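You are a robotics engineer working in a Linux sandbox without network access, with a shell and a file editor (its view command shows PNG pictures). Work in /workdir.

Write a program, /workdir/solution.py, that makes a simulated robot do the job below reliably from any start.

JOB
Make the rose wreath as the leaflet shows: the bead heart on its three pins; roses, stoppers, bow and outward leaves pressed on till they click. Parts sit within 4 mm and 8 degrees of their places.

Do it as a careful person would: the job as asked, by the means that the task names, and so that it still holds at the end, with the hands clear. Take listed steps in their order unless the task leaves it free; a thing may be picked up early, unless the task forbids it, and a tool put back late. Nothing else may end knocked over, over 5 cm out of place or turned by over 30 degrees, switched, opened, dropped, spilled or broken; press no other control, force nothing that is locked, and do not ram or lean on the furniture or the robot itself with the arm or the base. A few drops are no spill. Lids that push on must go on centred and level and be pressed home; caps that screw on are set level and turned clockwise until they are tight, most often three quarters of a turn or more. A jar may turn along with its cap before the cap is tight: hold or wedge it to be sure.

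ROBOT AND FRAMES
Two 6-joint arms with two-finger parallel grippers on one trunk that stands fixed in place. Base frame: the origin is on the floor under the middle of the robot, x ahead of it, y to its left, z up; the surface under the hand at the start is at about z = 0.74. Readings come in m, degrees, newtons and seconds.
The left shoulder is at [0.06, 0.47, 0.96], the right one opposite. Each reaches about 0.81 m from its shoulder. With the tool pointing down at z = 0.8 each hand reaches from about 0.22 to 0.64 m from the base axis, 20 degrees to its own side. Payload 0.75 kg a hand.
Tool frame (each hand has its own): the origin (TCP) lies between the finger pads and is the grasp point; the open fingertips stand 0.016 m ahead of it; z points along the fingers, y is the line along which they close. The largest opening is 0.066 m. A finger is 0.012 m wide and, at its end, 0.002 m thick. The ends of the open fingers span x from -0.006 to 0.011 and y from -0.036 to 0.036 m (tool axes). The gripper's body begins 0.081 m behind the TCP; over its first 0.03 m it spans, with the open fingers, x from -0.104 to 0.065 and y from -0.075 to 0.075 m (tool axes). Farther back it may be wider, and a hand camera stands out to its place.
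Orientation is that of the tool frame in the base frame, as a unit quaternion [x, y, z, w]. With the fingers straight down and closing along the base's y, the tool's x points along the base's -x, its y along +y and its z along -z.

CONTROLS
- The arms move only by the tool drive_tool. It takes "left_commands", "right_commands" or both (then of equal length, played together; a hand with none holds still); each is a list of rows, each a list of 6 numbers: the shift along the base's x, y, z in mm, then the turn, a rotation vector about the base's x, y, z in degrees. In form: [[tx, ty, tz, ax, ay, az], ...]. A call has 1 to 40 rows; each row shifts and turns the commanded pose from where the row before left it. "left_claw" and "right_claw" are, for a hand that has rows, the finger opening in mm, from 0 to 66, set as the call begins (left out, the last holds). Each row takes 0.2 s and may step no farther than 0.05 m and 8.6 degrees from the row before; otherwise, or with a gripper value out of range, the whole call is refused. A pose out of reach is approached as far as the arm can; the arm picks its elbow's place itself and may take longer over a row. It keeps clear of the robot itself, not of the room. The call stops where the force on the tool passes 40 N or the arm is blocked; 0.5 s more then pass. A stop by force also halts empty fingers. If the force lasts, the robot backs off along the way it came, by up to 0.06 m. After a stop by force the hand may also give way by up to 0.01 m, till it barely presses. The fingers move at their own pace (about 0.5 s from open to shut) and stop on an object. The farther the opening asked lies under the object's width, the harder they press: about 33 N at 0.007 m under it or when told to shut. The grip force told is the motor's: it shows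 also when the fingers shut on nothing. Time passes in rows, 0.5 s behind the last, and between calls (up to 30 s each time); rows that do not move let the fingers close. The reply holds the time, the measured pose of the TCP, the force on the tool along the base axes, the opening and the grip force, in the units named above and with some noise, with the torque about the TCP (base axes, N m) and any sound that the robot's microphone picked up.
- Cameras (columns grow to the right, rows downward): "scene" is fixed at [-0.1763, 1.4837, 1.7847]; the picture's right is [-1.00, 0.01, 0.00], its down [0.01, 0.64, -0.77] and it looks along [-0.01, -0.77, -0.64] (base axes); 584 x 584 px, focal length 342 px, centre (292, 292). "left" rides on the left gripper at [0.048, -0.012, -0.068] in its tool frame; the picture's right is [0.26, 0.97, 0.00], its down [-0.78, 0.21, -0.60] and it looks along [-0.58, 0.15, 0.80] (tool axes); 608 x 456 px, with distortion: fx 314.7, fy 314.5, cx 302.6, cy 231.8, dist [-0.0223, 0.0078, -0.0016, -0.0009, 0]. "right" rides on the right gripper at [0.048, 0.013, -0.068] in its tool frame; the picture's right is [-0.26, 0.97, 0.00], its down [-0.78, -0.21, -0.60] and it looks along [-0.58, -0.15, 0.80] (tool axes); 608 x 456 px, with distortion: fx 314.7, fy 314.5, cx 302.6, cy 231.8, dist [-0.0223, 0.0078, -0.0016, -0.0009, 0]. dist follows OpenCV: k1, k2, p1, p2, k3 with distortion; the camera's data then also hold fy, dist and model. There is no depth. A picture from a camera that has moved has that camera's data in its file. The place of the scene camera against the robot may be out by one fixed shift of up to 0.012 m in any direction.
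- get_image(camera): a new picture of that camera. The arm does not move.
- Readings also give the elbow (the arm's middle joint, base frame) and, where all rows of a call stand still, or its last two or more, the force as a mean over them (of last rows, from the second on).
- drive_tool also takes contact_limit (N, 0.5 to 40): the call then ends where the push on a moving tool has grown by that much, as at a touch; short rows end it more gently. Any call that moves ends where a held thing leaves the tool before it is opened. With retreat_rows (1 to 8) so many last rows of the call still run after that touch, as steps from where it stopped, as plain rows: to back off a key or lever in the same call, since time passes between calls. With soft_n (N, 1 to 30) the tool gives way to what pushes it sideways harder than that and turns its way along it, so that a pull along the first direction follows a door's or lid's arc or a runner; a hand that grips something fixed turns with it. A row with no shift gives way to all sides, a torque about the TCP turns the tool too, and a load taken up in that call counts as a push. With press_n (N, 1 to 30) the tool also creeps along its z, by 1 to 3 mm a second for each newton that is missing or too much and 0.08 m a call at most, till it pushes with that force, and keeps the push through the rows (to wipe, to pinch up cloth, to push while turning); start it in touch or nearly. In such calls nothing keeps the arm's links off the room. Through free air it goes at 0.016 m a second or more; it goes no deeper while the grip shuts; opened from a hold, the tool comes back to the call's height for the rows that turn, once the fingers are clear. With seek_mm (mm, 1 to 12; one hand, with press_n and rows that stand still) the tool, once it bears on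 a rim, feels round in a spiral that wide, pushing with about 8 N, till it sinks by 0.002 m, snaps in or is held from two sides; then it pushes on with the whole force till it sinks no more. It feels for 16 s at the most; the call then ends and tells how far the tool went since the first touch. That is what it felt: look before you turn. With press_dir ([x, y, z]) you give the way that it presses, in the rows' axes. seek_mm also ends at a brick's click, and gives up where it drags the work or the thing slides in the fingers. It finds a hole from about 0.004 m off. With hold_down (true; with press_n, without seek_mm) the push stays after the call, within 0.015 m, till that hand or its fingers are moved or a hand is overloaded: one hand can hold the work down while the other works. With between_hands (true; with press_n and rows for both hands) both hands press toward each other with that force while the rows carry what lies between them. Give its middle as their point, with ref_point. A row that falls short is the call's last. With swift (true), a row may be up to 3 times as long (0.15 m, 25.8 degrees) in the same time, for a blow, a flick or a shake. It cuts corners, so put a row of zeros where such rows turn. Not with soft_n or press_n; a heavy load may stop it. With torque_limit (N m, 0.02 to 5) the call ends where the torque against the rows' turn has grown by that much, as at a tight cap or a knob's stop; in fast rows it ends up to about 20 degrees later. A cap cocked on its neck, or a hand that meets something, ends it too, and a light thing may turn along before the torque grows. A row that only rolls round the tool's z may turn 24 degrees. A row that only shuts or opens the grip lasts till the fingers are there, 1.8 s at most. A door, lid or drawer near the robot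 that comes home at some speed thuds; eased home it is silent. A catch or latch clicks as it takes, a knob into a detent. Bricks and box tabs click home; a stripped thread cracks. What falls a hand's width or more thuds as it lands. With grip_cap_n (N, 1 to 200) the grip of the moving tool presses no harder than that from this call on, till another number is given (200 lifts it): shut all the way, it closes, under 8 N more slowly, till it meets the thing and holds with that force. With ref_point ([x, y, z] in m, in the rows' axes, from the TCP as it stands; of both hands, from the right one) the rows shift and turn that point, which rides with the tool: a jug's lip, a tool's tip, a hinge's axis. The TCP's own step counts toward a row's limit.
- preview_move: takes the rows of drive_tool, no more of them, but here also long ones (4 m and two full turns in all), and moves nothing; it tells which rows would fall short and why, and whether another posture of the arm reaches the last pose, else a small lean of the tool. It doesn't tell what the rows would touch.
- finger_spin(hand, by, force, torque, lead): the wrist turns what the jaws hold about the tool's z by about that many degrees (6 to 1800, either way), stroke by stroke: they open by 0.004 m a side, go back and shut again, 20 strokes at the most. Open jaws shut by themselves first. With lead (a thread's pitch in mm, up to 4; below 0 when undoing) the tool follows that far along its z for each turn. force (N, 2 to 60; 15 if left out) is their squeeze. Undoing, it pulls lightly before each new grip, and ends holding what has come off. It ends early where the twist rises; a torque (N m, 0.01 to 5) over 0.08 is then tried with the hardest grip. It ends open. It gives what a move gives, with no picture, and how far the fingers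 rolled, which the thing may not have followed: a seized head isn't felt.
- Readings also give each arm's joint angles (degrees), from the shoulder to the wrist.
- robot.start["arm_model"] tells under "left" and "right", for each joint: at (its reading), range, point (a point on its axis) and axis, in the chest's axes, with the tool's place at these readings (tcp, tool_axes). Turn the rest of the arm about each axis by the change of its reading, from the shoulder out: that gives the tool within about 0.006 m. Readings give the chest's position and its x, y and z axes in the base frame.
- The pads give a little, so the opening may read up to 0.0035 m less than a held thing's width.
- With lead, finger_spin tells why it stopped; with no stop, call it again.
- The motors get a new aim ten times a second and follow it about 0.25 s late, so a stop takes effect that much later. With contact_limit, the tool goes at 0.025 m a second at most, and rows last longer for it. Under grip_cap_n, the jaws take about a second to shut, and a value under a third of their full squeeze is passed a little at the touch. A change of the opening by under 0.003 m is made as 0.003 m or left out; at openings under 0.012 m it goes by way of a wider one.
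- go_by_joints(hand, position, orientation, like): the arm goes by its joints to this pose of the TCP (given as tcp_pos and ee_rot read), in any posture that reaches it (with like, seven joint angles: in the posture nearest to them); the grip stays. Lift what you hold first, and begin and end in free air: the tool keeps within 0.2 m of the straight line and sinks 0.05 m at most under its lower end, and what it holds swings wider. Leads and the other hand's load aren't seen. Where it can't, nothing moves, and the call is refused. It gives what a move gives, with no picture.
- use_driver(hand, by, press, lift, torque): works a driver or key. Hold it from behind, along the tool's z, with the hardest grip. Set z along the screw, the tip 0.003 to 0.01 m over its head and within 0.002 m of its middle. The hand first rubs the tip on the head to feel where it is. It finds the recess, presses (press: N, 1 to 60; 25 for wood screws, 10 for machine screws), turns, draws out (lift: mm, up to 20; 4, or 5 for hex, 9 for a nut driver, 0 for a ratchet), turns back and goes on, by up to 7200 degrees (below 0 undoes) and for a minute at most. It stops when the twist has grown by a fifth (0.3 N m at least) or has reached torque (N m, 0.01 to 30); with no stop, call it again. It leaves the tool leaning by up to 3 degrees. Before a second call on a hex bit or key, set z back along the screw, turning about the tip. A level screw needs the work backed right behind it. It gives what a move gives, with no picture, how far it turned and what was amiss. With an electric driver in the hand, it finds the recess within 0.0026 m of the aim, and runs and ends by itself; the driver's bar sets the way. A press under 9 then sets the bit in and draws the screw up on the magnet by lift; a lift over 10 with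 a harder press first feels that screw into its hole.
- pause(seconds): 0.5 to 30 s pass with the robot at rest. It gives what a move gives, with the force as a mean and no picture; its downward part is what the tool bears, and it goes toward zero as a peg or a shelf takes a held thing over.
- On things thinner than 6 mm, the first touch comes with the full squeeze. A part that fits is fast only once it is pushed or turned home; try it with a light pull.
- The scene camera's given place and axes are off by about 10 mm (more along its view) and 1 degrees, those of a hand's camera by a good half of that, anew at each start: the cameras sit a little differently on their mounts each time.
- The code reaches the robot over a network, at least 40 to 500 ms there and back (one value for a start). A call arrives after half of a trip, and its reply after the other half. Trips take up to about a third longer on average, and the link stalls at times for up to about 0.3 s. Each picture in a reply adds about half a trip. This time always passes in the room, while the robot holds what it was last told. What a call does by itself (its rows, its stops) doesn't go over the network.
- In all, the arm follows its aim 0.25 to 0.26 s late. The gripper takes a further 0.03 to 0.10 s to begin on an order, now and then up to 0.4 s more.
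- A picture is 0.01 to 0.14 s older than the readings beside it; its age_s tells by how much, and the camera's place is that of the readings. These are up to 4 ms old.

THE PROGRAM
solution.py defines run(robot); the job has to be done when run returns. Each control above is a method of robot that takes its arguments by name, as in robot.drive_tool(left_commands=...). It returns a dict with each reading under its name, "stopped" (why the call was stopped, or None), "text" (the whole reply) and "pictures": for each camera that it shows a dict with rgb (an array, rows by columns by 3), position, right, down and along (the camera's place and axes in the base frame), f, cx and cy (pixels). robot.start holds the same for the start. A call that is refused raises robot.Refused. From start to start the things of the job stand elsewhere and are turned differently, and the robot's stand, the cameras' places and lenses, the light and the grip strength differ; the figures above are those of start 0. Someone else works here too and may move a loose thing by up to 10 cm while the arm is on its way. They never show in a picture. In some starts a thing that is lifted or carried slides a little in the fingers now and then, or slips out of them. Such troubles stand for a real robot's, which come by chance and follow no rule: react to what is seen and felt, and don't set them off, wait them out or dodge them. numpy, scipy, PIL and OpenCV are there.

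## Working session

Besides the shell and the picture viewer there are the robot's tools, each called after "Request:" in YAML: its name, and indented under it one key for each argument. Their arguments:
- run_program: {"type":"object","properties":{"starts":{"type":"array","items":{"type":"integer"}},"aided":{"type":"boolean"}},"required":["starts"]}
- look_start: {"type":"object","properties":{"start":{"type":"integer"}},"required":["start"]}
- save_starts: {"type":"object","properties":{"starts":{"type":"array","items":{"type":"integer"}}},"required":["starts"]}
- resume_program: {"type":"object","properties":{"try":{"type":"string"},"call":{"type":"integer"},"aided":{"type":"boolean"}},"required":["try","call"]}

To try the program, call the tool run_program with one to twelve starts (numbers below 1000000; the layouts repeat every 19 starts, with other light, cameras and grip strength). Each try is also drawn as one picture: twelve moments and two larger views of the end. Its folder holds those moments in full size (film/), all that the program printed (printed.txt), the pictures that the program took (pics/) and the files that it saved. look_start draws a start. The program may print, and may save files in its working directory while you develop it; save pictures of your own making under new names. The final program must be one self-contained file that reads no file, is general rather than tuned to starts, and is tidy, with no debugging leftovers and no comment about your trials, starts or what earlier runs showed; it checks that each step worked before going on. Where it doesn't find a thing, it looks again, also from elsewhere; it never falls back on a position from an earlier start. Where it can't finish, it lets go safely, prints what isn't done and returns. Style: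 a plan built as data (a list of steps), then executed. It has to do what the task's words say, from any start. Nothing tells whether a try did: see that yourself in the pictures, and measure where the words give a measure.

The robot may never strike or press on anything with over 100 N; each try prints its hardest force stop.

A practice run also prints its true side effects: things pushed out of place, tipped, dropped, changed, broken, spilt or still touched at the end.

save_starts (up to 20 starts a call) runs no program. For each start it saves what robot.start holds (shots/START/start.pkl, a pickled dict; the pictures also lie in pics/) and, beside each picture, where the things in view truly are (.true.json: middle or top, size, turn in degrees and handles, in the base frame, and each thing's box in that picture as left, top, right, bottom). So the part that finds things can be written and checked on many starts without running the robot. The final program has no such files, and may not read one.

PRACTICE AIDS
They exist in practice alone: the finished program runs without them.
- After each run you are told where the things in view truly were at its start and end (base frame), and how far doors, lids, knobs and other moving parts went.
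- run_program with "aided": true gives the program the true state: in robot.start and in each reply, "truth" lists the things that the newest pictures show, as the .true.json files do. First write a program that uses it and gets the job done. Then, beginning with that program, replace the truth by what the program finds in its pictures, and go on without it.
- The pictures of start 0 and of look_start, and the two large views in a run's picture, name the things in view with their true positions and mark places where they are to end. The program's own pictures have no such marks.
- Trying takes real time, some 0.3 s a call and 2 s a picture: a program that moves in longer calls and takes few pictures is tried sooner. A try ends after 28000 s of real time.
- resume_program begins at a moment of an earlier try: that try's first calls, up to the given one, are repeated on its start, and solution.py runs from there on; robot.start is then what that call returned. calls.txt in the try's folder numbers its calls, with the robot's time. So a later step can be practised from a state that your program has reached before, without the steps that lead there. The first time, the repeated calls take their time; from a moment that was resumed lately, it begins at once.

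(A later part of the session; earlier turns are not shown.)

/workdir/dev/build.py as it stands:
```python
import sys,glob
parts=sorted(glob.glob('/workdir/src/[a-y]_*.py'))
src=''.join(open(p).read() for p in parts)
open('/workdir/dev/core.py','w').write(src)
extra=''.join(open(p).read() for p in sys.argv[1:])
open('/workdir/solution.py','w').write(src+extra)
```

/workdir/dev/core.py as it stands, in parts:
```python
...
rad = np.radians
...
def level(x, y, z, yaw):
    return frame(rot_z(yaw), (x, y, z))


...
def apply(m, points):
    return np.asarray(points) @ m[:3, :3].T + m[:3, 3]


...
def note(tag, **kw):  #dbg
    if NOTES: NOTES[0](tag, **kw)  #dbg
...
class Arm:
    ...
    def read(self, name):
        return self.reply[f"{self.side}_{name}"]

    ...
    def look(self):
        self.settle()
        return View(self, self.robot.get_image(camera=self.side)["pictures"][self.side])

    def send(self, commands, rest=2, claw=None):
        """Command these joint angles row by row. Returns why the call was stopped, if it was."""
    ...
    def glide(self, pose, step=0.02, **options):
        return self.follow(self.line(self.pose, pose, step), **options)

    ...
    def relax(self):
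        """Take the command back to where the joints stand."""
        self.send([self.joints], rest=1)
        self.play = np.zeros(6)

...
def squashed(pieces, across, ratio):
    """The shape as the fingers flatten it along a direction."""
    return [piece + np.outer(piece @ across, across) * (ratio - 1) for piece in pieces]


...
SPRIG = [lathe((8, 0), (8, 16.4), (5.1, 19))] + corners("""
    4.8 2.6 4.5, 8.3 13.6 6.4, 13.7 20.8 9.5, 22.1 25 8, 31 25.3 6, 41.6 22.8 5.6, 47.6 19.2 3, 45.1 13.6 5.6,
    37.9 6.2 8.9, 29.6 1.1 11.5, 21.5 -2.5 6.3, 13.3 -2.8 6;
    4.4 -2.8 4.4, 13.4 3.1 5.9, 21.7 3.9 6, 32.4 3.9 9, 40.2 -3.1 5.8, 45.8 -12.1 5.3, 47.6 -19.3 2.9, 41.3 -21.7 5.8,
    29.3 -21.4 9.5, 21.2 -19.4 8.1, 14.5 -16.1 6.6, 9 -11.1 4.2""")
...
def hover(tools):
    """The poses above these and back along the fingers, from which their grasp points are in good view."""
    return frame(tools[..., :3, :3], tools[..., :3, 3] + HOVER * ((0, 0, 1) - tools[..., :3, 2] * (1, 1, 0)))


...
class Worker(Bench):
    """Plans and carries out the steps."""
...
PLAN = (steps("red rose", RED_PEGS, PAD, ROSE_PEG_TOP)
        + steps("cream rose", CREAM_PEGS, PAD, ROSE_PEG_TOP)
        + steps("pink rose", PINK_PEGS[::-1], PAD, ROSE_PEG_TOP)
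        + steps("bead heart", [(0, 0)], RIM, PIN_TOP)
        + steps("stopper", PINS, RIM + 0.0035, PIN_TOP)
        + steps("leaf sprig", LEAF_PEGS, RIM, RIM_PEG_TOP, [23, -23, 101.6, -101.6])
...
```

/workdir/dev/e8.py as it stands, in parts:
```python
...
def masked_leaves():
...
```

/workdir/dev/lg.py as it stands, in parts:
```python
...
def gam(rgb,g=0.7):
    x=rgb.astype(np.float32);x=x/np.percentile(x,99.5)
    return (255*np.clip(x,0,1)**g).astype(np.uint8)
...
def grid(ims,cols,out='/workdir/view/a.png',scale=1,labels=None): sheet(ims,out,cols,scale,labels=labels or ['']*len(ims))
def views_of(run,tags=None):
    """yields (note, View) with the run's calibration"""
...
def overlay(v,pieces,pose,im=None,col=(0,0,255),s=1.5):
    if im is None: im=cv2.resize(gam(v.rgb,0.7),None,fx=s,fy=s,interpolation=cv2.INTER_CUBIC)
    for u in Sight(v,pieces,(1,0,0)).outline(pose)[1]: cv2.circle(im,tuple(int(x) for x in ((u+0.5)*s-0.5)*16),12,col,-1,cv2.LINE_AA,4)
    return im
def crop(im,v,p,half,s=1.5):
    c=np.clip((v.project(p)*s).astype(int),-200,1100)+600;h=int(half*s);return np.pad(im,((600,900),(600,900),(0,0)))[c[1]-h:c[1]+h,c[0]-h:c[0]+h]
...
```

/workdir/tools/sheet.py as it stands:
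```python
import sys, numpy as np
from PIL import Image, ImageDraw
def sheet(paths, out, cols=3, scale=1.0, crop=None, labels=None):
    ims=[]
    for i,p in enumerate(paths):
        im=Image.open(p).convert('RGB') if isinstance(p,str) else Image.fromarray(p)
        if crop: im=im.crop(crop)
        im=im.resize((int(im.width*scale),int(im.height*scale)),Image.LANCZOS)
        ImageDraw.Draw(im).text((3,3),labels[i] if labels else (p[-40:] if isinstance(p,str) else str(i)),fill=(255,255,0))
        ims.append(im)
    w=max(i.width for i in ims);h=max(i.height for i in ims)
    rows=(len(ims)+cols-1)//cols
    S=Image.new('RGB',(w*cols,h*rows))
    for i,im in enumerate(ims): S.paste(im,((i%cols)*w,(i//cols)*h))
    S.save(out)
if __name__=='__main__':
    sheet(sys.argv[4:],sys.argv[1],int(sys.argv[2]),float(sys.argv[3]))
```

Request:
run_program:
  starts: [43,52,54]

```text
start 43: the program ran to its end; ended at 482 s after 292 calls; force stops 0; side effects: none; picture: runs/022_start43/film.png
truly, at the start (base frame, m): pegged heart form middle [0.392, 0.07, 0.762], turned -90.0 degrees; leaf sprig middle [0.243, 0.331, 0.75], turned -92.0 degrees; leaf sprig middle [0.253, 0.176, 0.75], turned -113.0 degrees; eyelet bead heart middle [0.354, 0.424, 0.747], turned -87.0 degrees; cream silk rose middle [0.349, -0.191, 0.76], turned -107.0 degrees; cream silk rose middle [0.256, -0.156, 0.76], turned -40.0 degrees; cream silk rose middle [0.355, -0.398, 0.76], turned -125.0 degrees; pink silk rose middle [0.465, -0.151, 0.76], turned 86.0 degrees; red silk rose middle [0.254, -0.337, 0.76], turned 104.0 degrees; red silk rose middle [0.439, -0.271, 0.76], turned -30.0 degrees; pink silk rose middle [0.596, -0.338, 0.76], turned -10.0 degrees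; pink silk rose middle [0.548, -0.228, 0.76], turned -4.0 degrees; pink silk rose middle [0.351, -0.285, 0.76], turned -38.0 degrees; pink silk rose middle [0.462, -0.37, 0.76], turned -171.0 degrees; red stopper middle [0.553, 0.431, 0.75], turned 150.0 degrees; red stopper middle [0.429, 0.39, 0.75], turned -66.0 degrees
truly, at the end (base frame, m): pegged heart form middle [0.39, 0.075, 0.762], turned -90.0 degrees; leaf sprig middle [0.413, 0.244, 0.774], turned 12.0 degrees; leaf sprig middle [0.419, -0.095, 0.774], turned 169.0 degrees; leaf sprig middle [0.54, -0.03, 0.774], turned -119.0 degrees; leaf sprig middle [0.538, 0.183, 0.774], turned -68.0 degrees; eyelet bead heart middle [0.354, 0.424, 0.747], turned -87.0 degrees; cream silk rose middle [0.349, -0.191, 0.76], turned -107.0 degrees; cream silk rose middle [0.256, -0.156, 0.76], turned -40.0 degrees; cream silk rose middle [0.355, -0.398, 0.76], turned -125.0 degrees; pink silk rose middle [0.255, -0.239, 0.76], turned 43.0 degrees; pink silk rose middle [0.465, -0.151, 0.76], turned 86.0 degrees; red silk rose middle [0.254, -0.337, 0.76], turned 104.0 degrees; red silk rose middle [0.439, -0.271, 0.76], turned -30.0 degrees; pink silk rose middle [0.596, -0.338, 0.76], turned -10.0 degrees; pink silk rose middle [0.548, -0.228, 0.76], turned -4.0 degrees; pink silk rose middle [0.351, -0.285, 0.76], turned -38.0 degrees

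start 52: the program ran to its end; ended at 426 s after 271 calls; force stops 0; side effects: none; picture: runs/022_start52/film.png
truly, at the start (base frame, m): pegged heart form middle [0.392, 0.07, 0.762], turned -90.0 degrees; leaf sprig middle [0.292, 0.295, 0.75], turned -80.0 degrees; leaf sprig middle [0.264, 0.139, 0.75], turned -94.0 degrees; leaf sprig middle [0.58, 0.514, 0.75], turned 7.0 degrees; leaf sprig middle [0.562, 0.417, 0.75], turned -132.0 degrees; eyelet bead heart middle [0.352, 0.434, 0.747], turned -90.0 degrees; cream silk rose middle [0.362, -0.23, 0.76], turned -85.0 degrees; cream silk rose middle [0.289, -0.153, 0.76], turned 123.0 degrees; cream silk rose middle [0.502, -0.291, 0.76], turned 39.0 degrees; pink silk rose middle [0.264, -0.232, 0.76], turned 66.0 degrees; pink silk rose middle [0.427, -0.151, 0.76], turned -32.0 degrees; red silk rose middle [0.271, -0.351, 0.76], turned -165.0 degrees; red silk rose middle [0.361, -0.305, 0.76], turned 53.0 degrees; pink silk rose middle [0.609, -0.299, 0.76], turned 84.0 degrees; pink silk rose middle [0.521, -0.197, 0.76], turned -166.0 degrees; pink silk rose middle [0.603, -0.209, 0.76], turned 106.0 degrees
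truly, at the end (base frame, m): pegged heart form middle [0.392, 0.07, 0.762], turned -89.0 degrees; leaf sprig middle [0.413, 0.239, 0.774], turned 14.0 degrees; leaf sprig middle [0.421, -0.1, 0.774], turned 168.0 degrees; leaf sprig middle [0.543, -0.033, 0.774], turned -114.0 degrees; leaf sprig middle [0.539, 0.179, 0.774], turned -66.0 degrees; eyelet bead heart middle [0.352, 0.434, 0.747], turned -90.0 degrees; cream silk rose middle [0.362, -0.23, 0.76], turned -85.0 degrees; cream silk rose middle [0.289, -0.153, 0.76], turned 123.0 degrees; cream silk rose middle [0.502, -0.291, 0.76], turned 39.0 degrees; pink silk rose middle [0.264, -0.232, 0.76], turned 66.0 degrees; pink silk rose middle [0.427, -0.152, 0.76], turned -32.0 degrees; red silk rose middle [0.271, -0.351, 0.76], turned -165.0 degrees; red silk rose middle [0.361, -0.305, 0.76], turned 53.0 degrees; pink silk rose middle [0.609, -0.299, 0.76], turned 84.0 degrees; pink silk rose middle [0.521, -0.197, 0.76], turned -166.0 degrees; pink silk rose middle [0.603, -0.209, 0.76], turned 106.0 degrees

start 54: the program ran to its end; ended at 750 s after 431 calls; force stops 0; side effects: none; picture: runs/022_start54/film.png
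truly, at the start (base frame, m): pegged heart form middle [0.342, 0.02, 0.762], turned -90.0 degrees; leaf sprig middle [0.303, 0.352, 0.75], turned -108.0 degrees; leaf sprig middle [0.229, 0.18, 0.75], turned -100.0 degrees; leaf sprig middle [0.499, 0.449, 0.75], turned -95.0 degrees; leaf sprig middle [0.5, 0.3, 0.75], turned -81.0 degrees; eyelet bead heart middle [0.307, 0.376, 0.747], turned -88.0 degrees; cream silk rose middle [0.308, -0.293, 0.76], turned -77.0 degrees; cream silk rose middle [0.309, -0.215, 0.76], turned -31.0 degrees; cream silk rose middle [0.439, -0.384, 0.76], turned 86.0 degrees; pink silk rose middle [0.224, -0.249, 0.76], turned 46.0 degrees; pink silk rose middle [0.425, -0.198, 0.76], turned -15.0 degrees; red silk rose middle [0.225, -0.371, 0.76], turned -10.0 degrees; red silk rose middle [0.341, -0.43, 0.76], turned -154.0 degrees; pink silk rose middle [0.588, -0.248, 0.76], turned -48.0 degrees; pink silk rose middle [0.556, -0.363, 0.76], turned 135.0 degrees; pink silk rose middle [0.397, -0.272, 0.76], turned -52.0 degrees
truly, at the end (base frame, m): pegged heart form middle [0.365, 0.016, 0.762], turned -87.0 degrees; leaf sprig middle [0.381, 0.186, 0.774], turned 14.0 degrees; leaf sprig middle [0.402, -0.152, 0.774], turned 171.0 degrees; leaf sprig middle [0.508, 0.131, 0.774], turned -63.0 degrees; leaf sprig middle [0.52, -0.08, 0.774], turned -111.0 degrees; eyelet bead heart middle [0.307, 0.376, 0.747], turned -88.0 degrees; cream silk rose middle [0.308, -0.293, 0.76], turned -77.0 degrees; cream silk rose middle [0.309, -0.215, 0.76], turned -31.0 degrees; cream silk rose middle [0.439, -0.384, 0.76], turned 86.0 degrees; pink silk rose middle [0.224, -0.249, 0.76], turned 46.0 degrees; pink silk rose middle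 [0.427, -0.2, 0.76], turned -17.0 degrees; red silk rose middle [0.225, -0.371, 0.76], turned -10.0 degrees; red silk rose middle [0.341, -0.43, 0.76], turned -154.0 degrees; pink silk rose middle [0.588, -0.248, 0.76], turned -48.0 degrees; pink silk rose middle [0.556, -0.363, 0.76], turned 135.0 degrees; pink silk rose middle [0.397, -0.272, 0.76], turned -52.0 degrees
```

```bash
cd /workdir; for s in 43 52 54; do echo == $s; grep "^leaf\|^bow\|perturb\|roll\|points\|TROUBLE\|wreath\|Not done\|Error" runs/022_start$s/out.txt | cut -c1-150; done
```

```text
== 43
leaf sprig [140.7, 97.9] left from [565.62, 335.1] cost 2.17 lean 16.0 via None call 93
   perturb 2.44
   roll -5.76 [0.68, 0.77, 0.81, 0.83, 0.77, 0.69, 0.6, 0.54, 0.48, 0.44]
   points 0.83 [0.81, 0.44, 0.27] q 0.94 102
leaf sprig [140.7, -97.9] left from [544.68, 525.56] cost 9.0 lean 27.0 via None call 135
   perturb -7.3
   roll 9.25 [0.16, 0.34, 0.39, 0.46, 0.57, 0.68, 0.8, 0.87, 0.87, 0.81]
   points 5.44 [0.98, 0.19, 0.16] q 0.95 90
leaf sprig [39.3, 150.1] left from [220.51, 328.07] cost 8.16 lean 8.0 via None call 171
   roll -0.33 0.84
   roll -0.33 0.83
   points 0.05 [0.71, -0.34, 0.22] q 0.95 151
leaf sprig [39.3, -150.1] left from [231.59, 180.5] cost 34.58 lean 8.0 via [324.0, 212.0] call 198
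   roll -0.07 0.81
leaf sprig [39.3, -150.1] left from [324.22, 211.09] cost 4.54 lean 22.0 via None call 214
   perturb -7.68
   roll 8.06 [0.29, 0.33, 0.38, 0.49, 0.59, 0.69, 0.83, 0.88, 0.85, 0.77]
   points 0.59 [0.28, -0.67, 0.07] q 0.95 97
bow [-126.0, 0.0] left from [295.87, -38.46] cost 0.06 lean 8.0 via None call 248
   roll -0.02 0.5
   roll -0.02 0.66
   points 0.29 [0.05, -0.19, 0.45] q 0.87 302
The wreath is finished.
== 52
leaf sprig [140.7, 97.9] left from [543.84, 429.68] cost 1.79 lean 16.0 via None call 90
   perturb 1.85
   roll -0.16 [0.44, 0.61, 0.74, 0.81, 0.87, 0.87, 0.82, 0.72, 0.63, 0.53]
   points 0.56 [1.05, 1.23, 0.16] q 0.95 105
leaf sprig [140.7, -97.9] left from [581.26, 495.03] cost 6.5 lean 27.0 via None call 125
   perturb 1.19
   roll -2.47 [0.54, 0.66, 0.81, 0.89, 0.89, 0.84, 0.79, 0.69, 0.6, 0.48]
   points 0.95 [1.61, -0.31, 0.28] q 0.96 96
leaf sprig [39.3, 150.1] left from [270.01, 289.91] cost 6.41 lean 16.0 via None call 162
   perturb 0.31
   roll -2.06 [0.51, 0.6, 0.74, 0.82, 0.86, 0.8, 0.72, 0.6, 0.5, 0.39]
   points 1.94 [-0.05, 0.84, 0.07] q 0.96 105
leaf sprig [39.3, -150.1] right from [242.38, 139.01] cost 18.42 lean 22.0 via None call 195
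   roll 0.06 0.67
   roll 0.1 0.71
   points 1.16 [1.04, -0.18, 0.2] q 0.93 147
bow [-126.0, 0.0] left from [290.3, -41.92] cost 0.09 lean 8.0 via None call 224
   roll 0.17 0.44
   roll 0.12 0.71
   points 0.79 [-0.2, 0.02, 0.63] q 0.88 306
The wreath is finished.
== 54
leaf sprig [140.7, 97.9] left from [478.86, 447.96] cost 1.51 lean 16.0 via None call 88
   perturb -4.44
   roll -1.25 [0.38, 0.52, 0.67, 0.76, 0.85, 0.8, 0.72, 0.66, 0.59, 0.52]
   points 0.92 [0.45, 0.34, -0.01] q 0.95 110
leaf sprig [140.7, -97.9] left from [480.17, 293.45] cost 15.86 lean 27.0 via None call 130
   perturb 0.3
   roll 1.51 [0.35, 0.46, 0.59, 0.73, 0.79, 0.82, 0.77, 0.73, 0.64, 0.57]
   points 0.42 [2.0, 0.31, 0.25] q 0.95 102
leaf sprig [39.3, 150.1] left from [282.5, 354.53] cost 8.08 lean 0.0 via None call 169
   roll -0.0 0.91
   roll 0.01 0.91
   points 0.2 [-0.54, 0.89, 0.27] q 0.94 120
leaf sprig [39.3, -150.1] left from [207.49, 180.2] cost 35.46 lean 16.0 via [468.0, 228.0] call 201
   roll -0.48 0.81
leaf sprig [39.3, -150.1] left from [468.31, 228.61] cost 5.35 lean 27.0 via None call 220
   perturb -6.73
   roll 6.22 [0.09, 0.38, 0.48, 0.58, 0.67, 0.78, 0.84, 0.86, 0.75, 0.67]
   points 0.4 [0.57, -1.18, 0.27] q 0.94 104
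bow [-126.0, 0.0] right from [263.13, -88.14] cost 7.34 lean 10.0 via None call 258
   roll -1.51 0.78
   roll -1.51 0.8
   roll -1.53 0.12
   roll -1.54 0.12
   roll -1.57 0.11
   roll -1.59 0.14
bow: the bow did not go on its peg
TROUBLE the bow did not go on its peg call 358 [(None, '', 0.0177, [0.22, 0.016, 0.804])]
bow [-126.0, 0.0] right from [263.32, -80.64] cost 0.09 lean 0.0 via None call 388
   roll 0.0 0.75
   roll 0.0 0.81
   points 0.8 [-0.46, -0.19, 1.11] q 0.85 332
The wreath is finished.
```

```bash
cd /workdir; grep -A24 "^leaf sprig \[140.7, -97.9\]" runs/022_start43/out.txt | cut -c1-170; echo; grep -A34 -m1 "^bow" runs/022_start54/out.txt | cut -c1-150
```

```text
leaf sprig [140.7, -97.9] left from [544.68, 525.56] cost 9.0 lean 27.0 via None call 135
   inspect [0.43, 0.11] 0.95 91
   at [0.98, 0.11, 0.93] 0.6 
   shut [1.84, 1.54, 0.08] [0.01, -0.03, 0.72] 0.85 w 10.7 g 33.4 grip [6.64, 0.83, 21.85]
   perturb -7.3
   roll 9.25 [0.16, 0.34, 0.39, 0.46, 0.57, 0.68, 0.8, 0.87, 0.87, 0.81]
   held [-0.02, -0.7, 0.17] [-4.14, -0.13, -8.27] q 0.77 0.78 26 w 10.7
   held [-0.01, -0.71, 0.29] [-4.14, -0.13, -8.27] q 0.7 0.72 25 w 10.7
   form [1.45, -0.35] -0.02 q 0.85 127
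     near [0.89, -0.76, 24.36] rot [-0.6, -0.5, -0.1] F [0.2, -0.2, 1.4] 
     in [-0.54, 0.19, 6.76] rot [-0.1, -0.1, -0.2] F [-2.4, 2.2, 1.9] 
     down [-0.1, 1.42, 2.0] rot [0.1, -0.2, 0.1] F [-2.5, 2.4, 3.5] 
     press 4 [-0.59, 1.4, 0.62] rot [0.2, 0.0, -0.1] F [-1.0, 0.8, 6.2] snap
   form [-0.61, 1.37] -0.07 q 0.69 46
   points 5.44 [0.98, 0.19, 0.16] q 0.95 90
leaf sprig [39.3, 150.1] left from [220.51, 328.07] cost 8.16 lean 8.0 via None call 171
   inspect [-0.49, 0.19] 0.94 134
   at [-0.51, 1.25, -0.16] 1 
   shut [0.42, -0.13, 0.69] [-0.15, -0.34, -2.85] 0.74 w 10.7 g 32.8 grip [4.68, 0.39, 21.05]
   roll -0.33 0.84
   held [-0.25, 0.09, 0.91] [0.05, 0.02, 0.36] q 0.84 0.88 183 w 10.7
   roll -0.33 0.83
   held [-0.26, 0.1, 0.9] [0.05, 0.02, 0.36] q 0.84 0.89 183 w 10.7
   form [-2.28, 0.28] 0.42 q 0.87 455
     near [-1.24, 0.62, 20.51] rot [0.4, 0.0, -0.0] F [-0.4, 0.6, 1.4] 

bow [-126.0, 0.0] right from [263.13, -88.14] cost 7.34 lean 10.0 via None call 258
   inspect [-1.15, 0.52] 0.89 355
   at [-1.04, -0.46, 1.38] 0.6 
   shut [-0.25, -1.65, -0.28] [0.19, -0.08, 2.54] 0.47 w 11.5 g 31.0 grip [-0.35, -1.48, 29.09]
   roll -1.51 0.78
   held [-0.31, 0.78, 0.74] [-0.25, 0.0, 1.48] q 0.77 0.8 335 w 10.8
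   roll -1.51 0.8
   held [-0.32, 0.76, 0.59] [-0.25, 0.0, 1.48] q 0.8 0.82 337 w 10.8
   form [-1.2, -0.4] 0.65 q 0.73 479
     near [15.63, -2.3, 22.38] rot [-0.7, -1.4, -1.1] F [5.4, -6.9, 1.1] 
     near [15.44, -2.36, 21.89] rot [-0.8, -1.4, -1.1] F 0 
     in [14.61, 1.24, 16.52] rot [-0.1, -1.3, -1.0] F 0 
     more [14.55, 1.21, 15.84] rot [-0.2, -1.6, -1.0] F [6.5, -3.8, 3.1] 
     near [15.21, 0.1, 24.63] rot [-0.4, -1.4, -1.2] F [9.6, 0.9, -5.2] 
     near [15.32, 0.11, 24.83] rot [-0.4, -1.4, -1.2] F 0 
     in [15.67, 0.65, 24.83] rot [-0.2, -1.5, -0.7] F 0 
     more [15.75, 0.71, 24.82] rot [-0.1, -1.5, -0.7] F [7.1, -3.0, -1.3] 
     near [15.3, 0.93, 31.69] rot [0.0, -1.5, -0.9] F [9.2, 1.7, -2.7] 
     near [15.3, 0.94, 31.89] rot [0.0, -1.5, -0.9] F 0 
     in [15.43, 1.26, 31.19] rot [0.2, -1.6, -1.0] F 0 
     more [15.78, 1.46, 30.49] rot [0.2, -1.7, -1.0] F [8.6, 0.4, 1.6] 
     near [14.99, 1.0, 40.06] rot [0.3, -1.6, -1.2] F [8.4, 1.5, -2.1] 
     near [14.9, 1.1, 40.26] rot [0.3, -1.6, -1.2] F 0 
     in [14.86, 1.12, 40.57] rot [0.3, -1.7, -1.2] F 0 
     more [14.93, 1.22, 40.58] rot [0.4, -1.8, -1.0] F [6.5, -3.7, 2.1] 
     near [7.46, 5.33, 56.66] rot [0.8, -1.6, -0.4] F [6.2, -0.7, 0.9] 
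     near [7.2, 7.22, 52.74] rot [1.0, -1.6, -0.4] F 0 
     in [6.9, 7.81, 51.73] rot [1.0, -1.6, -0.4] F 0 
     more [6.8, 7.91, 51.53] rot [1.0, -1.6, -0.4] F 0 
     near [-6.52, 14.63, 67.95] rot [1.6, -1.0, 0.2] F [1.9, -3.1, 2.4] 
     near [-9.08, 2.49, 21.11] rot [-2.3, 1.0, 0.9] F [0.1, 0.5, 1.2] 
     in [-10.17, 3.45, 16.37] rot [-1.9, 1.6, 0.7] F [-3.1, -4.6, 12.7] 
     more [-11.54, 4.13, 14.86] rot [-1.9, 1.7, 0.8] F [-3.7, -2.6, 14.0] 
   roll -1.53 0.12
   held [-0.04, 1.45, -0.13] [-0.26, -0.01, 1.5] q 0.07 0.08 415 w 17.7
```

```bash
cd /workdir; cat > /tmp/b.py <<'E'
import sys; sys.path.insert(0,'/workdir/dev')
from lg import *
ims=[];labels=[]
V,arms,form=views_of('022_start43',('shut','presented','carried','left'))
idx=[i for i,v in enumerate(V) if v.note['tag']=='left' and abs(v.note['slot'][1,3]+0.0979)<0.002][0]
for v in V[idx-3:idx+1]:
    im=cv2.resize(gam(v.rgb,0.7),None,fx=1.5,fy=1.5,interpolation=cv2.INTER_CUBIC)
    if v.note['tag']=='presented':
        g=v.note['grip']@level(0,0,0,rad(9.25));im=overlay(v,squashed(SPRIG,g[1,:3],0.72),v.note['tool']@g,s=3)
        ims.append(crop(im,v,v.note['tool'][:3,3],65,3))
    else: ims.append(crop(im,v,apply(v.tool,(0,0,0.02)),130))
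    labels.append('43'+v.note['tag'])
V,arms,form=views_of('022_start54',('shut','carried'));V=[v for v in V if v.note['kind']=='bow']
for v in V[:4]:
    ims.append(crop(cv2.resize(gam(v.rgb,0.7),None,fx=0.9,fy=0.9,interpolation=cv2.INTER_AREA),v,apply(v.tool,(0,0,0.0)),217,0.9));labels.append('54'+v.note['tag'])
grid(ims,4,labels=labels)
E
python3 /tmp/b.py
```

```text
(no output)
```

View /workdir/view/a.png

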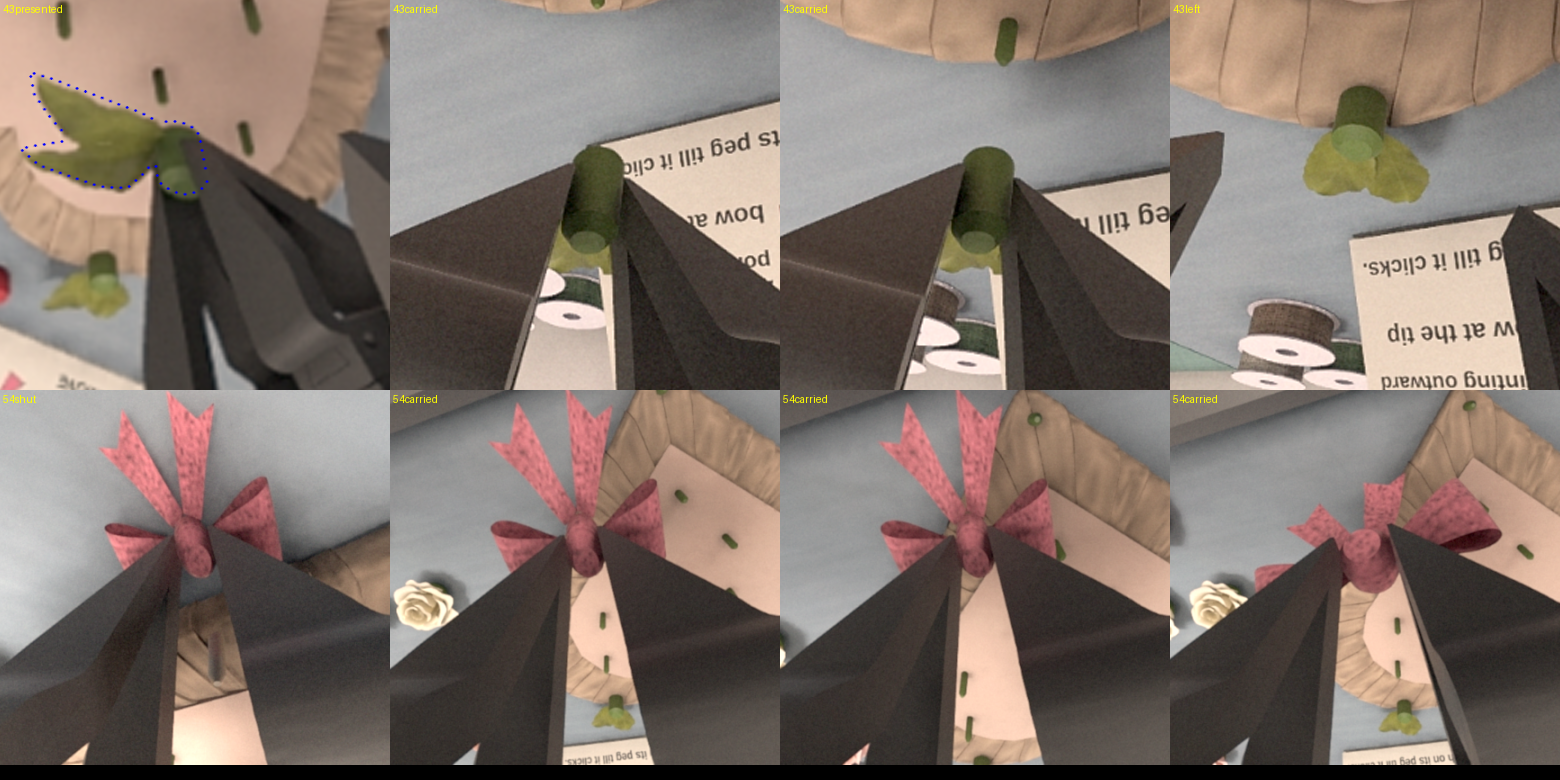

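```bash
cd /workdir; python3 - <<'E'
s=open('dev/e8.py').read().split('FORCED=')[0]
s+='''def staged():
    masked_leaves();PLAN[:]=PLAN[:2]
    s0=show
    def sh(tag,held,seat):
        s0(tag,held,seat);note('stage',name=tag);held.arm.robot.get_image(camera=held.arm.side)
    globals()['show']=sh
    def let_go(w,arm,opening):
        arm.relax();note('stage',name='relaxed');arm.look()
        arm.send([],rest=3,claw=opening);note('stage',name='open');arm.look()
        w.held=None;arm.glide(hover(arm.pose),0.012)
    Worker.let_go=let_go
FORCED={s:staged for s in(43,41,26,20)}
'''
open('dev/e8.py','w').write(s)
E
python3 dev/build.py dev/rec.py dev/e8.py
```

```text
(no output)
```

Request:
run_program:
  starts: [43,41,26,20]

```text
start 43: the program ran to its end; ended at 308 s after 197 calls; force stops 0; side effects: none; picture: runs/023_start43/film.png
truly, at the start (base frame, m): pegged heart form middle [0.392, 0.07, 0.762], turned -90.0 degrees; leaf sprig middle [0.243, 0.331, 0.75], turned -92.0 degrees; leaf sprig middle [0.253, 0.176, 0.75], turned -113.0 degrees; eyelet bead heart middle [0.354, 0.424, 0.747], turned -87.0 degrees; cream silk rose middle [0.349, -0.191, 0.76], turned -107.0 degrees; cream silk rose middle [0.256, -0.156, 0.76], turned -40.0 degrees; cream silk rose middle [0.355, -0.398, 0.76], turned -125.0 degrees; pink silk rose middle [0.465, -0.151, 0.76], turned 86.0 degrees; red silk rose middle [0.254, -0.337, 0.76], turned 104.0 degrees; red silk rose middle [0.439, -0.271, 0.76], turned -30.0 degrees; pink silk rose middle [0.596, -0.338, 0.76], turned -10.0 degrees; pink silk rose middle [0.548, -0.228, 0.76], turned -4.0 degrees; pink silk rose middle [0.351, -0.285, 0.76], turned -38.0 degrees; pink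 silk rose middle [0.462, -0.37, 0.76], turned -171.0 degrees; red stopper middle [0.553, 0.431, 0.75], turned 150.0 degrees; red stopper middle [0.429, 0.39, 0.75], turned -66.0 degrees
truly, at the end (base frame, m): pegged heart form middle [0.392, 0.069, 0.762], turned -89.0 degrees; leaf sprig middle [0.243, 0.331, 0.75], turned -92.0 degrees; leaf sprig middle [0.253, 0.176, 0.75], turned -113.0 degrees; leaf sprig middle [0.543, -0.034, 0.774], turned -115.0 degrees; leaf sprig middle [0.54, 0.178, 0.774], turned -67.0 degrees; eyelet bead heart middle [0.354, 0.424, 0.747], turned -87.0 degrees; cream silk rose middle [0.349, -0.191, 0.76], turned -107.0 degrees; cream silk rose middle [0.256, -0.156, 0.76], turned -40.0 degrees; cream silk rose middle [0.355, -0.398, 0.76], turned -125.0 degrees; pink silk rose middle [0.255, -0.239, 0.76], turned 43.0 degrees; pink silk rose middle [0.465, -0.151, 0.76], turned 86.0 degrees; red silk rose middle [0.254, -0.337, 0.76], turned 104.0 degrees; red silk rose middle [0.439, -0.271, 0.76], turned -30.0 degrees; pink silk rose middle [0.596, -0.338, 0.76], turned -10.0 degrees; pink silk rose middle [0.548, -0.228, 0.76], turned -4.0 degrees; pink silk rose middle [0.351, -0.285, 0.76], turned -38.0 degrees

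start 41: the program ran to its end; ended at 319 s after 207 calls; force stops 0; side effects: none; picture: runs/023_start41/film.png
truly, at the start (base frame, m): pegged heart form middle [0.392, 0.07, 0.762], turned -90.0 degrees; leaf sprig middle [0.352, 0.399, 0.75], turned -108.0 degrees; leaf sprig middle [0.305, 0.189, 0.75], turned -101.0 degrees; leaf sprig middle [0.636, 0.54, 0.75], turned 14.0 degrees; leaf sprig middle [0.573, 0.425, 0.75], turned -90.0 degrees; eyelet bead heart middle [0.37, 0.408, 0.747], turned -90.0 degrees; cream silk rose middle [0.429, -0.146, 0.76], turned -80.0 degrees; cream silk rose middle [0.25, -0.233, 0.76], turned 95.0 degrees; cream silk rose middle [0.529, -0.189, 0.76], turned 88.0 degrees; pink silk rose middle [0.597, -0.284, 0.76], turned 150.0 degrees; pink silk rose middle [0.633, -0.183, 0.76], turned -17.0 degrees; red silk rose middle [0.288, -0.315, 0.76], turned 160.0 degrees; red silk rose middle [0.372, -0.38, 0.76], turned -81.0 degrees; pink silk rose middle [0.339, -0.167, 0.76], turned -118.0 degrees; pink silk rose middle [0.258, -0.145, 0.76], turned -2.0 degrees; pink silk rose middle [0.44, -0.228, 0.76], turned 159.0 degrees
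truly, at the end (base frame, m): pegged heart form middle [0.392, 0.07, 0.762], turned -90.0 degrees; leaf sprig middle [0.352, 0.399, 0.75], turned -108.0 degrees; leaf sprig middle [0.305, 0.189, 0.75], turned -101.0 degrees; leaf sprig middle [0.543, -0.033, 0.774], turned -113.0 degrees; leaf sprig middle [0.54, 0.178, 0.774], turned -66.0 degrees; eyelet bead heart middle [0.37, 0.408, 0.747], turned -90.0 degrees; cream silk rose middle [0.429, -0.146, 0.76], turned -80.0 degrees; cream silk rose middle [0.25, -0.233, 0.76], turned 95.0 degrees; cream silk rose middle [0.529, -0.189, 0.76], turned 88.0 degrees; pink silk rose middle [0.597, -0.284, 0.76], turned 150.0 degrees; pink silk rose middle [0.633, -0.183, 0.76], turned -17.0 degrees; red silk rose middle [0.288, -0.315, 0.76], turned 160.0 degrees; red silk rose middle [0.372, -0.38, 0.76], turned -81.0 degrees; pink silk rose middle [0.339, -0.167, 0.76], turned -118.0 degrees; pink silk rose middle [0.258, -0.145, 0.76], turned -2.0 degrees; pink silk rose middle [0.44, -0.228, 0.76], turned 159.0 degrees

start 26: the program ran to its end; ended at 367 s after 232 calls; force stops 0; side effects: none; picture: runs/023_start26/film.png
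truly, at the start (base frame, m): pegged heart form middle [0.392, 0.07, 0.762], turned -90.0 degrees; leaf sprig middle [0.27, 0.332, 0.75], turned -83.0 degrees; leaf sprig middle [0.267, 0.223, 0.75], turned -122.0 degrees; leaf sprig middle [0.608, 0.237, 0.75], turned 142.0 degrees; leaf sprig middle [0.559, 0.525, 0.75], turned 44.0 degrees; eyelet bead heart middle [0.361, 0.414, 0.747], turned -91.0 degrees; cream silk rose middle [0.346, -0.242, 0.76], turned -98.0 degrees; cream silk rose middle [0.566, -0.163, 0.76], turned -22.0 degrees; cream silk rose middle [0.379, -0.344, 0.76], turned 152.0 degrees; pink silk rose middle [0.62, -0.245, 0.76], turned -106.0 degrees; red silk rose middle [0.515, -0.329, 0.76], turned 97.0 degrees; red silk rose middle [0.458, -0.228, 0.76], turned 172.0 degrees; pink silk rose middle [0.297, -0.161, 0.76], turned -34.0 degrees; pink silk rose middle [0.538, -0.262, 0.76], turned -168.0 degrees; pink silk rose middle [0.455, -0.162, 0.76], turned -86.0 degrees; red stopper middle [0.419, 0.455, 0.75], turned -102.0 degrees
truly, at the end (base frame, m): pegged heart form middle [0.389, 0.074, 0.762], turned -90.0 degrees; leaf sprig middle [0.539, -0.029, 0.774], turned -114.0 degrees; leaf sprig middle [0.267, 0.223, 0.75], turned -122.0 degrees; leaf sprig middle [0.608, 0.237, 0.75], turned 142.0 degrees; leaf sprig middle [0.536, 0.182, 0.774], turned -67.0 degrees; eyelet bead heart middle [0.361, 0.414, 0.747], turned -91.0 degrees; cream silk rose middle [0.346, -0.242, 0.76], turned -98.0 degrees; cream silk rose middle [0.566, -0.163, 0.76], turned -22.0 degrees; cream silk rose middle [0.379, -0.344, 0.76], turned 152.0 degrees; pink silk rose middle [0.25, -0.27, 0.76], turned 29.0 degrees; pink silk rose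 middle [0.62, -0.245, 0.76], turned -106.0 degrees; red silk rose middle [0.515, -0.329, 0.76], turned 97.0 degrees; red silk rose middle [0.458, -0.228, 0.76], turned 172.0 degrees; pink silk rose middle [0.297, -0.161, 0.76], turned -34.0 degrees; pink silk rose middle [0.538, -0.262, 0.76], turned -168.0 degrees; pink silk rose middle [0.455, -0.162, 0.76], turned -86.0 degrees

start 20: the program ran to its end; ended at 318 s after 191 calls; force stops 0; side effects: none; picture: runs/023_start20/film.png
truly, at the start (base frame, m): pegged heart form middle [0.392, -0.03, 0.762], turned -90.0 degrees; leaf sprig middle [0.255, 0.224, 0.75], turned -85.0 degrees; leaf sprig middle [0.278, 0.097, 0.75], turned -130.0 degrees; leaf sprig middle [0.572, 0.328, 0.75], turned -7.0 degrees; leaf sprig middle [0.706, 0.455, 0.75], turned -48.0 degrees; eyelet bead heart middle [0.372, 0.332, 0.747], turned -90.0 degrees; cream silk rose middle [0.334, -0.337, 0.76], turned -75.0 degrees; cream silk rose middle [0.545, -0.384, 0.76], turned 67.0 degrees; pink silk rose middle [0.502, -0.303, 0.76], turned -175.0 degrees; pink silk rose middle [0.426, -0.271, 0.76], turned 47.0 degrees; red silk rose middle [0.542, -0.474, 0.76], turned 153.0 degrees; red silk rose middle [0.601, -0.196, 0.76], turned 38.0 degrees; pink silk rose middle [0.334, -0.254, 0.76], turned -117.0 degrees; pink silk rose middle [0.251, -0.376, 0.76], turned -109.0 degrees; pink silk rose middle [0.246, -0.451, 0.76], turned 5.0 degrees; pink silk rose middle [0.47, -0.426, 0.76], turned 1.0 degrees
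truly, at the end (base frame, m): pegged heart form middle [0.391, -0.03, 0.762], turned -90.0 degrees; leaf sprig middle [0.255, 0.224, 0.75], turned -85.0 degrees; leaf sprig middle [0.541, -0.135, 0.774], turned -115.0 degrees; leaf sprig middle [0.541, 0.076, 0.774], turned -69.0 degrees; leaf sprig middle [0.706, 0.455, 0.75], turned -48.0 degrees; eyelet bead heart middle [0.372, 0.332, 0.747], turned -90.0 degrees; cream silk rose middle [0.334, -0.337, 0.76], turned -75.0 degrees; cream silk rose middle [0.234, -0.251, 0.76], turned -43.0 degrees; cream silk rose middle [0.545, -0.384, 0.76], turned 67.0 degrees; pink silk rose middle [0.502, -0.303, 0.76], turned -175.0 degrees; pink silk rose middle [0.426, -0.271, 0.76], turned 47.0 degrees; red silk rose middle [0.542, -0.474, 0.76], turned 153.0 degrees; red silk rose middle [0.601, -0.196, 0.76], turned 38.0 degrees; pink silk rose middle [0.334, -0.254, 0.76], turned -117.0 degrees; pink silk rose middle [0.251, -0.376, 0.76], turned -109.0 degrees; pink silk rose middle [0.246, -0.451, 0.76], turned 5.0 degrees
```

```bash
cd /workdir; for s in 43 41 26 20; do echo == $s; grep "^leaf\|^bow\|perturb\|roll\|points\|TROUBLE\|Not done\|Error" runs/023_start$s/out.txt | cut -c1-110; done
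```

```text
== 43
leaf sprig [140.7, 97.9] left from [564.89, 335.17] cost 2.17 lean 16.0 via None call 90
   perturb 2.44
   roll -3.12 [0.57, 0.72, 0.79, 0.84, 0.83, 0.78, 0.65, 0.57, 0.51, 0.48]
   points 0.18 [0.58, 0.53, 0.16] q 0.94 102
leaf sprig [140.7, -97.9] left from [543.75, 525.07] cost 9.19 lean 27.0 via None call 137
   perturb -7.3
   roll 10.56 [0.27, 0.32, 0.36, 0.44, 0.53, 0.64, 0.74, 0.85, 0.88, 0.85]
   points 2.09 [1.72, -0.67, 0.36] q 0.94 92
== 41
leaf sprig [140.7, 97.9] left from [552.92, 430.49] cost 0.98 lean 16.0 via None call 93
   perturb 7.27
   roll -2.98 [0.54, 0.69, 0.78, 0.83, 0.83, 0.78, 0.7, 0.6, 0.51, 0.41]
   points 0.67 [1.28, 1.13, 0.2] q 0.95 100
leaf sprig [140.7, -97.9] left from [641.59, 529.9] cost 7.05 lean 27.0 via None call 137
   perturb 4.29
   roll -5.42 [0.64, 0.76, 0.82, 0.84, 0.78, 0.69, 0.59, 0.48, 0.42, 0.34]
   points 0.09 [2.09, -0.08, 0.27] q 0.94 99
== 26
leaf sprig [140.7, 97.9] left from [564.28, 515.18] cost 1.96 lean 16.0 via None call 102
   perturb -0.13
   roll 0.24 [0.44, 0.51, 0.62, 0.75, 0.82, 0.82, 0.76, 0.72, 0.59, 0.54]
   points 0.03 [1.06, 0.84, 0.15] q 0.95 111
leaf sprig [140.7, -97.9] left from [241.29, 327.32] cost 34.24 lean 0.0 via [260.0, 148.0] call 148
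   roll -0.83 0.86
leaf sprig [140.7, -97.9] left from [259.37, 148.48] cost 4.34 lean 27.0 via None call 168
   perturb -4.25
   roll 4.82 [0.3, 0.42, 0.56, 0.65, 0.75, 0.86, 0.9, 0.88, 0.8, 0.7]
   points 1.07 [2.26, 0.6, -0.06] q 0.93 103
== 20
leaf sprig [140.7, 97.9] left from [571.28, 308.17] cost 3.61 lean 16.0 via None call 91
   perturb -3.52
   roll 4.01 [0.22, 0.41, 0.53, 0.66, 0.77, 0.83, 0.84, 0.82, 0.76, 0.68]
   points 0.77 [1.03, 0.98, 0.31] q 0.96 112
leaf sprig [140.7, -97.9] right from [262.72, 107.85] cost 13.03 lean 10.0 via None call 138
   roll 0.64 0.89
   roll 0.44 0.89
   points 1.6 [0.37, -0.69, -0.01] q 0.92 118
```

```bash
cd /workdir; ls; wc -l src/*.py; cat dev/e8.py; cat dev/final.py
```

```text
dev
pics
runs
shots
solution.py
src
start0
tools
view
   98 src/a_base.py
  174 src/b_arm.py
  112 src/c_view.py
  120 src/d_calib.py
   75 src/e_shapes.py
  237 src/f_find.py
  141 src/g_room.py
  300 src/h_bench.py
  622 src/j_job.py
   31 src/p_plan.py
 1910 total
def force(S):
    pass
def go(robot):
    S=this_start()
    if S in FORCED: FORCED[S]()
    do0=Worker.do
    def do(w,step):
        ok=do0(w,step)
        if not ok: say('FAILED',step.kind)
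        robot.save(); return ok
    Worker.do=do
    real_run(robot); w=WORKERS[-1]
    for arm in w.arms:
        for turn,lean in((0,0),(0,25)):
            note('final',form=w.form,slots=[(p.kind,p.slot) for p in w.parts]);w.view_from(arm,apply(w.form,(0.01,0,0.03)),turn,lean,0.3)
    for a in list(w.busy): w.park(a)
def tip_tests(w,tests):
    for kind,tilt,drop in tests:
      try:
        grasp=GRASPS[kind];look=LOOKS[kind];best=None
        ways=np.array([pinching((0,0,grasp.height+0.002),rad(h),rad(l)) for h in([0] if is_round(kind) else (0,180) if kind=='leaf sprig' else (90,270,0,180)) for l in range(-60,61,6)])
        obstacles=w.obstacles();spots=w.free_spots('bow',obstacles)[::8][:14]
        for part in [p for p in w.parts if p.kind==kind and not getattr(p,'used',0)]:
            ob=w.obstacles(part)
            for arm in w.arms:
                tools=part.pose@turns(24 if is_round(kind) else 1)[:,None]@ways;pick=effort(arm,tools,grasp.opening,ob)
                for k in np.flatnonzero(np.isfinite(pick.min(0))):
                    for sg in(1,-1):
                        R=frame(Rotation.from_rotvec(ways[k][:3,1]*rad(tilt)*sg).as_matrix());low=apply(R,np.vstack(look.pieces))[:,2].min()
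                        poses=np.array([frame(pos=s[:3,3]) for s in spots])[:,None]@turns(12)@raised(R,-low+drop)
                        c=effort(arm,poses@ways[k],grasp.opening,obstacles);tot=c.min()+pick[:,k].min()
                        if best is None or tot<best[0]: best=(tot,arm,part,tools[pick[:,k].argmin(),k],poses.reshape(-1,4,4)[c.argmin()],ways[k])
        say('TEST',kind,tilt,drop,best and best[0])
        if best is None or not np.isfinite(best[0]): continue
        _,arm,part,tool,pose,way=best
        held=w.pick(arm,part,tool)
        if held is None: continue
        goal=pose@way
        w.travel(arm,raised(goal,0.05),hang=0.05);arm.glide(raised(goal,0.012),0.01);arm.glide(raised(goal,0.003),0.005,rest=3)
        say('  at',(arm.pose-goal)[:3,3]*1e3,np.degrees(turn_between(goal,arm.pose)),'q',np.degrees(arm.joints),'lean',np.degrees(np.arccos(-tool[2,2])),np.degrees(np.arccos(-goal[2,2])))
        w.let_go(arm,0.066);part.pose=level(*apply(pose,(0,0,0.02))[:2],TABLE,0);part.used=1
        T=[t for t in w.robot.truth or [] if norm(np.array(t['centre'][:2])-part.pose[:2,3])<0.06];say('  truth',[(t['name'],t['centre'],t['size'],t['yaw']) for t in T],arm.sounds[-8:])
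        w.robot.save()
      except Trouble as t:
        say('TROUBLE',str(t));w.free_hands()
def tipping(tests):
    def f():
        c0=Worker.calibrate
        def calibrate(w):
            c0(w);w.survey();tip_tests(w,tests)
        Worker.calibrate=calibrate
    return f
def masked_leaves():
    PLAN[:]=PLAN[15:]
    h0=holds;rng=np.random.default_rng(this_start())
    def h(kind):
        ways,costs=h0(kind)
        if kind=='leaf sprig': costs=costs+8*((ways@[0.0475,0,-0.0678,1])[:,0]>-0.062)
        return ways,costs
    globals()['holds']=h;globals()['RELAY_COST']=25
    p0=Worker.present
    def present(w,held):
        d=rng.uniform(-8,8);say('   perturb',d);held.first_grip=held.grip=held.rolled=held.first_grip@level(0,0,0,rad(d));p0(w,held)
    Worker.present=present
def only_stoppers(tests):
    def f():
        tipping(tests)();PLAN[:]=PLAN[12:15]
    return f
def staged():
    masked_leaves();PLAN[:]=PLAN[:2]
    s0=show
    def sh(tag,held,seat):
        s0(tag,held,seat);note('stage',name=tag);held.arm.robot.get_image(camera=held.arm.side)
    globals()['show']=sh
    def let_go(w,arm,opening):
        arm.relax();note('stage',name='relaxed');arm.look()
        arm.send([],rest=3,claw=opening);note('stage',name='open');arm.look()
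        w.held=None;arm.glide(hover(arm.pose),0.012)
    Worker.let_go=let_go
FORCED={s:staged for s in(43,41,26,20)}
import glob,re
src=''
for p in sorted(glob.glob('/workdir/src/[a-y]_*.py')):
    lines=[l for l in open(p).read().split('\n') if not l.rstrip().endswith('#dbg')]
    src+='\n'.join(lines).strip('\n')+'\n\n\n'
open('/workdir/dev/final_out.py','w').write(src.rstrip('\n')+'\n')
```

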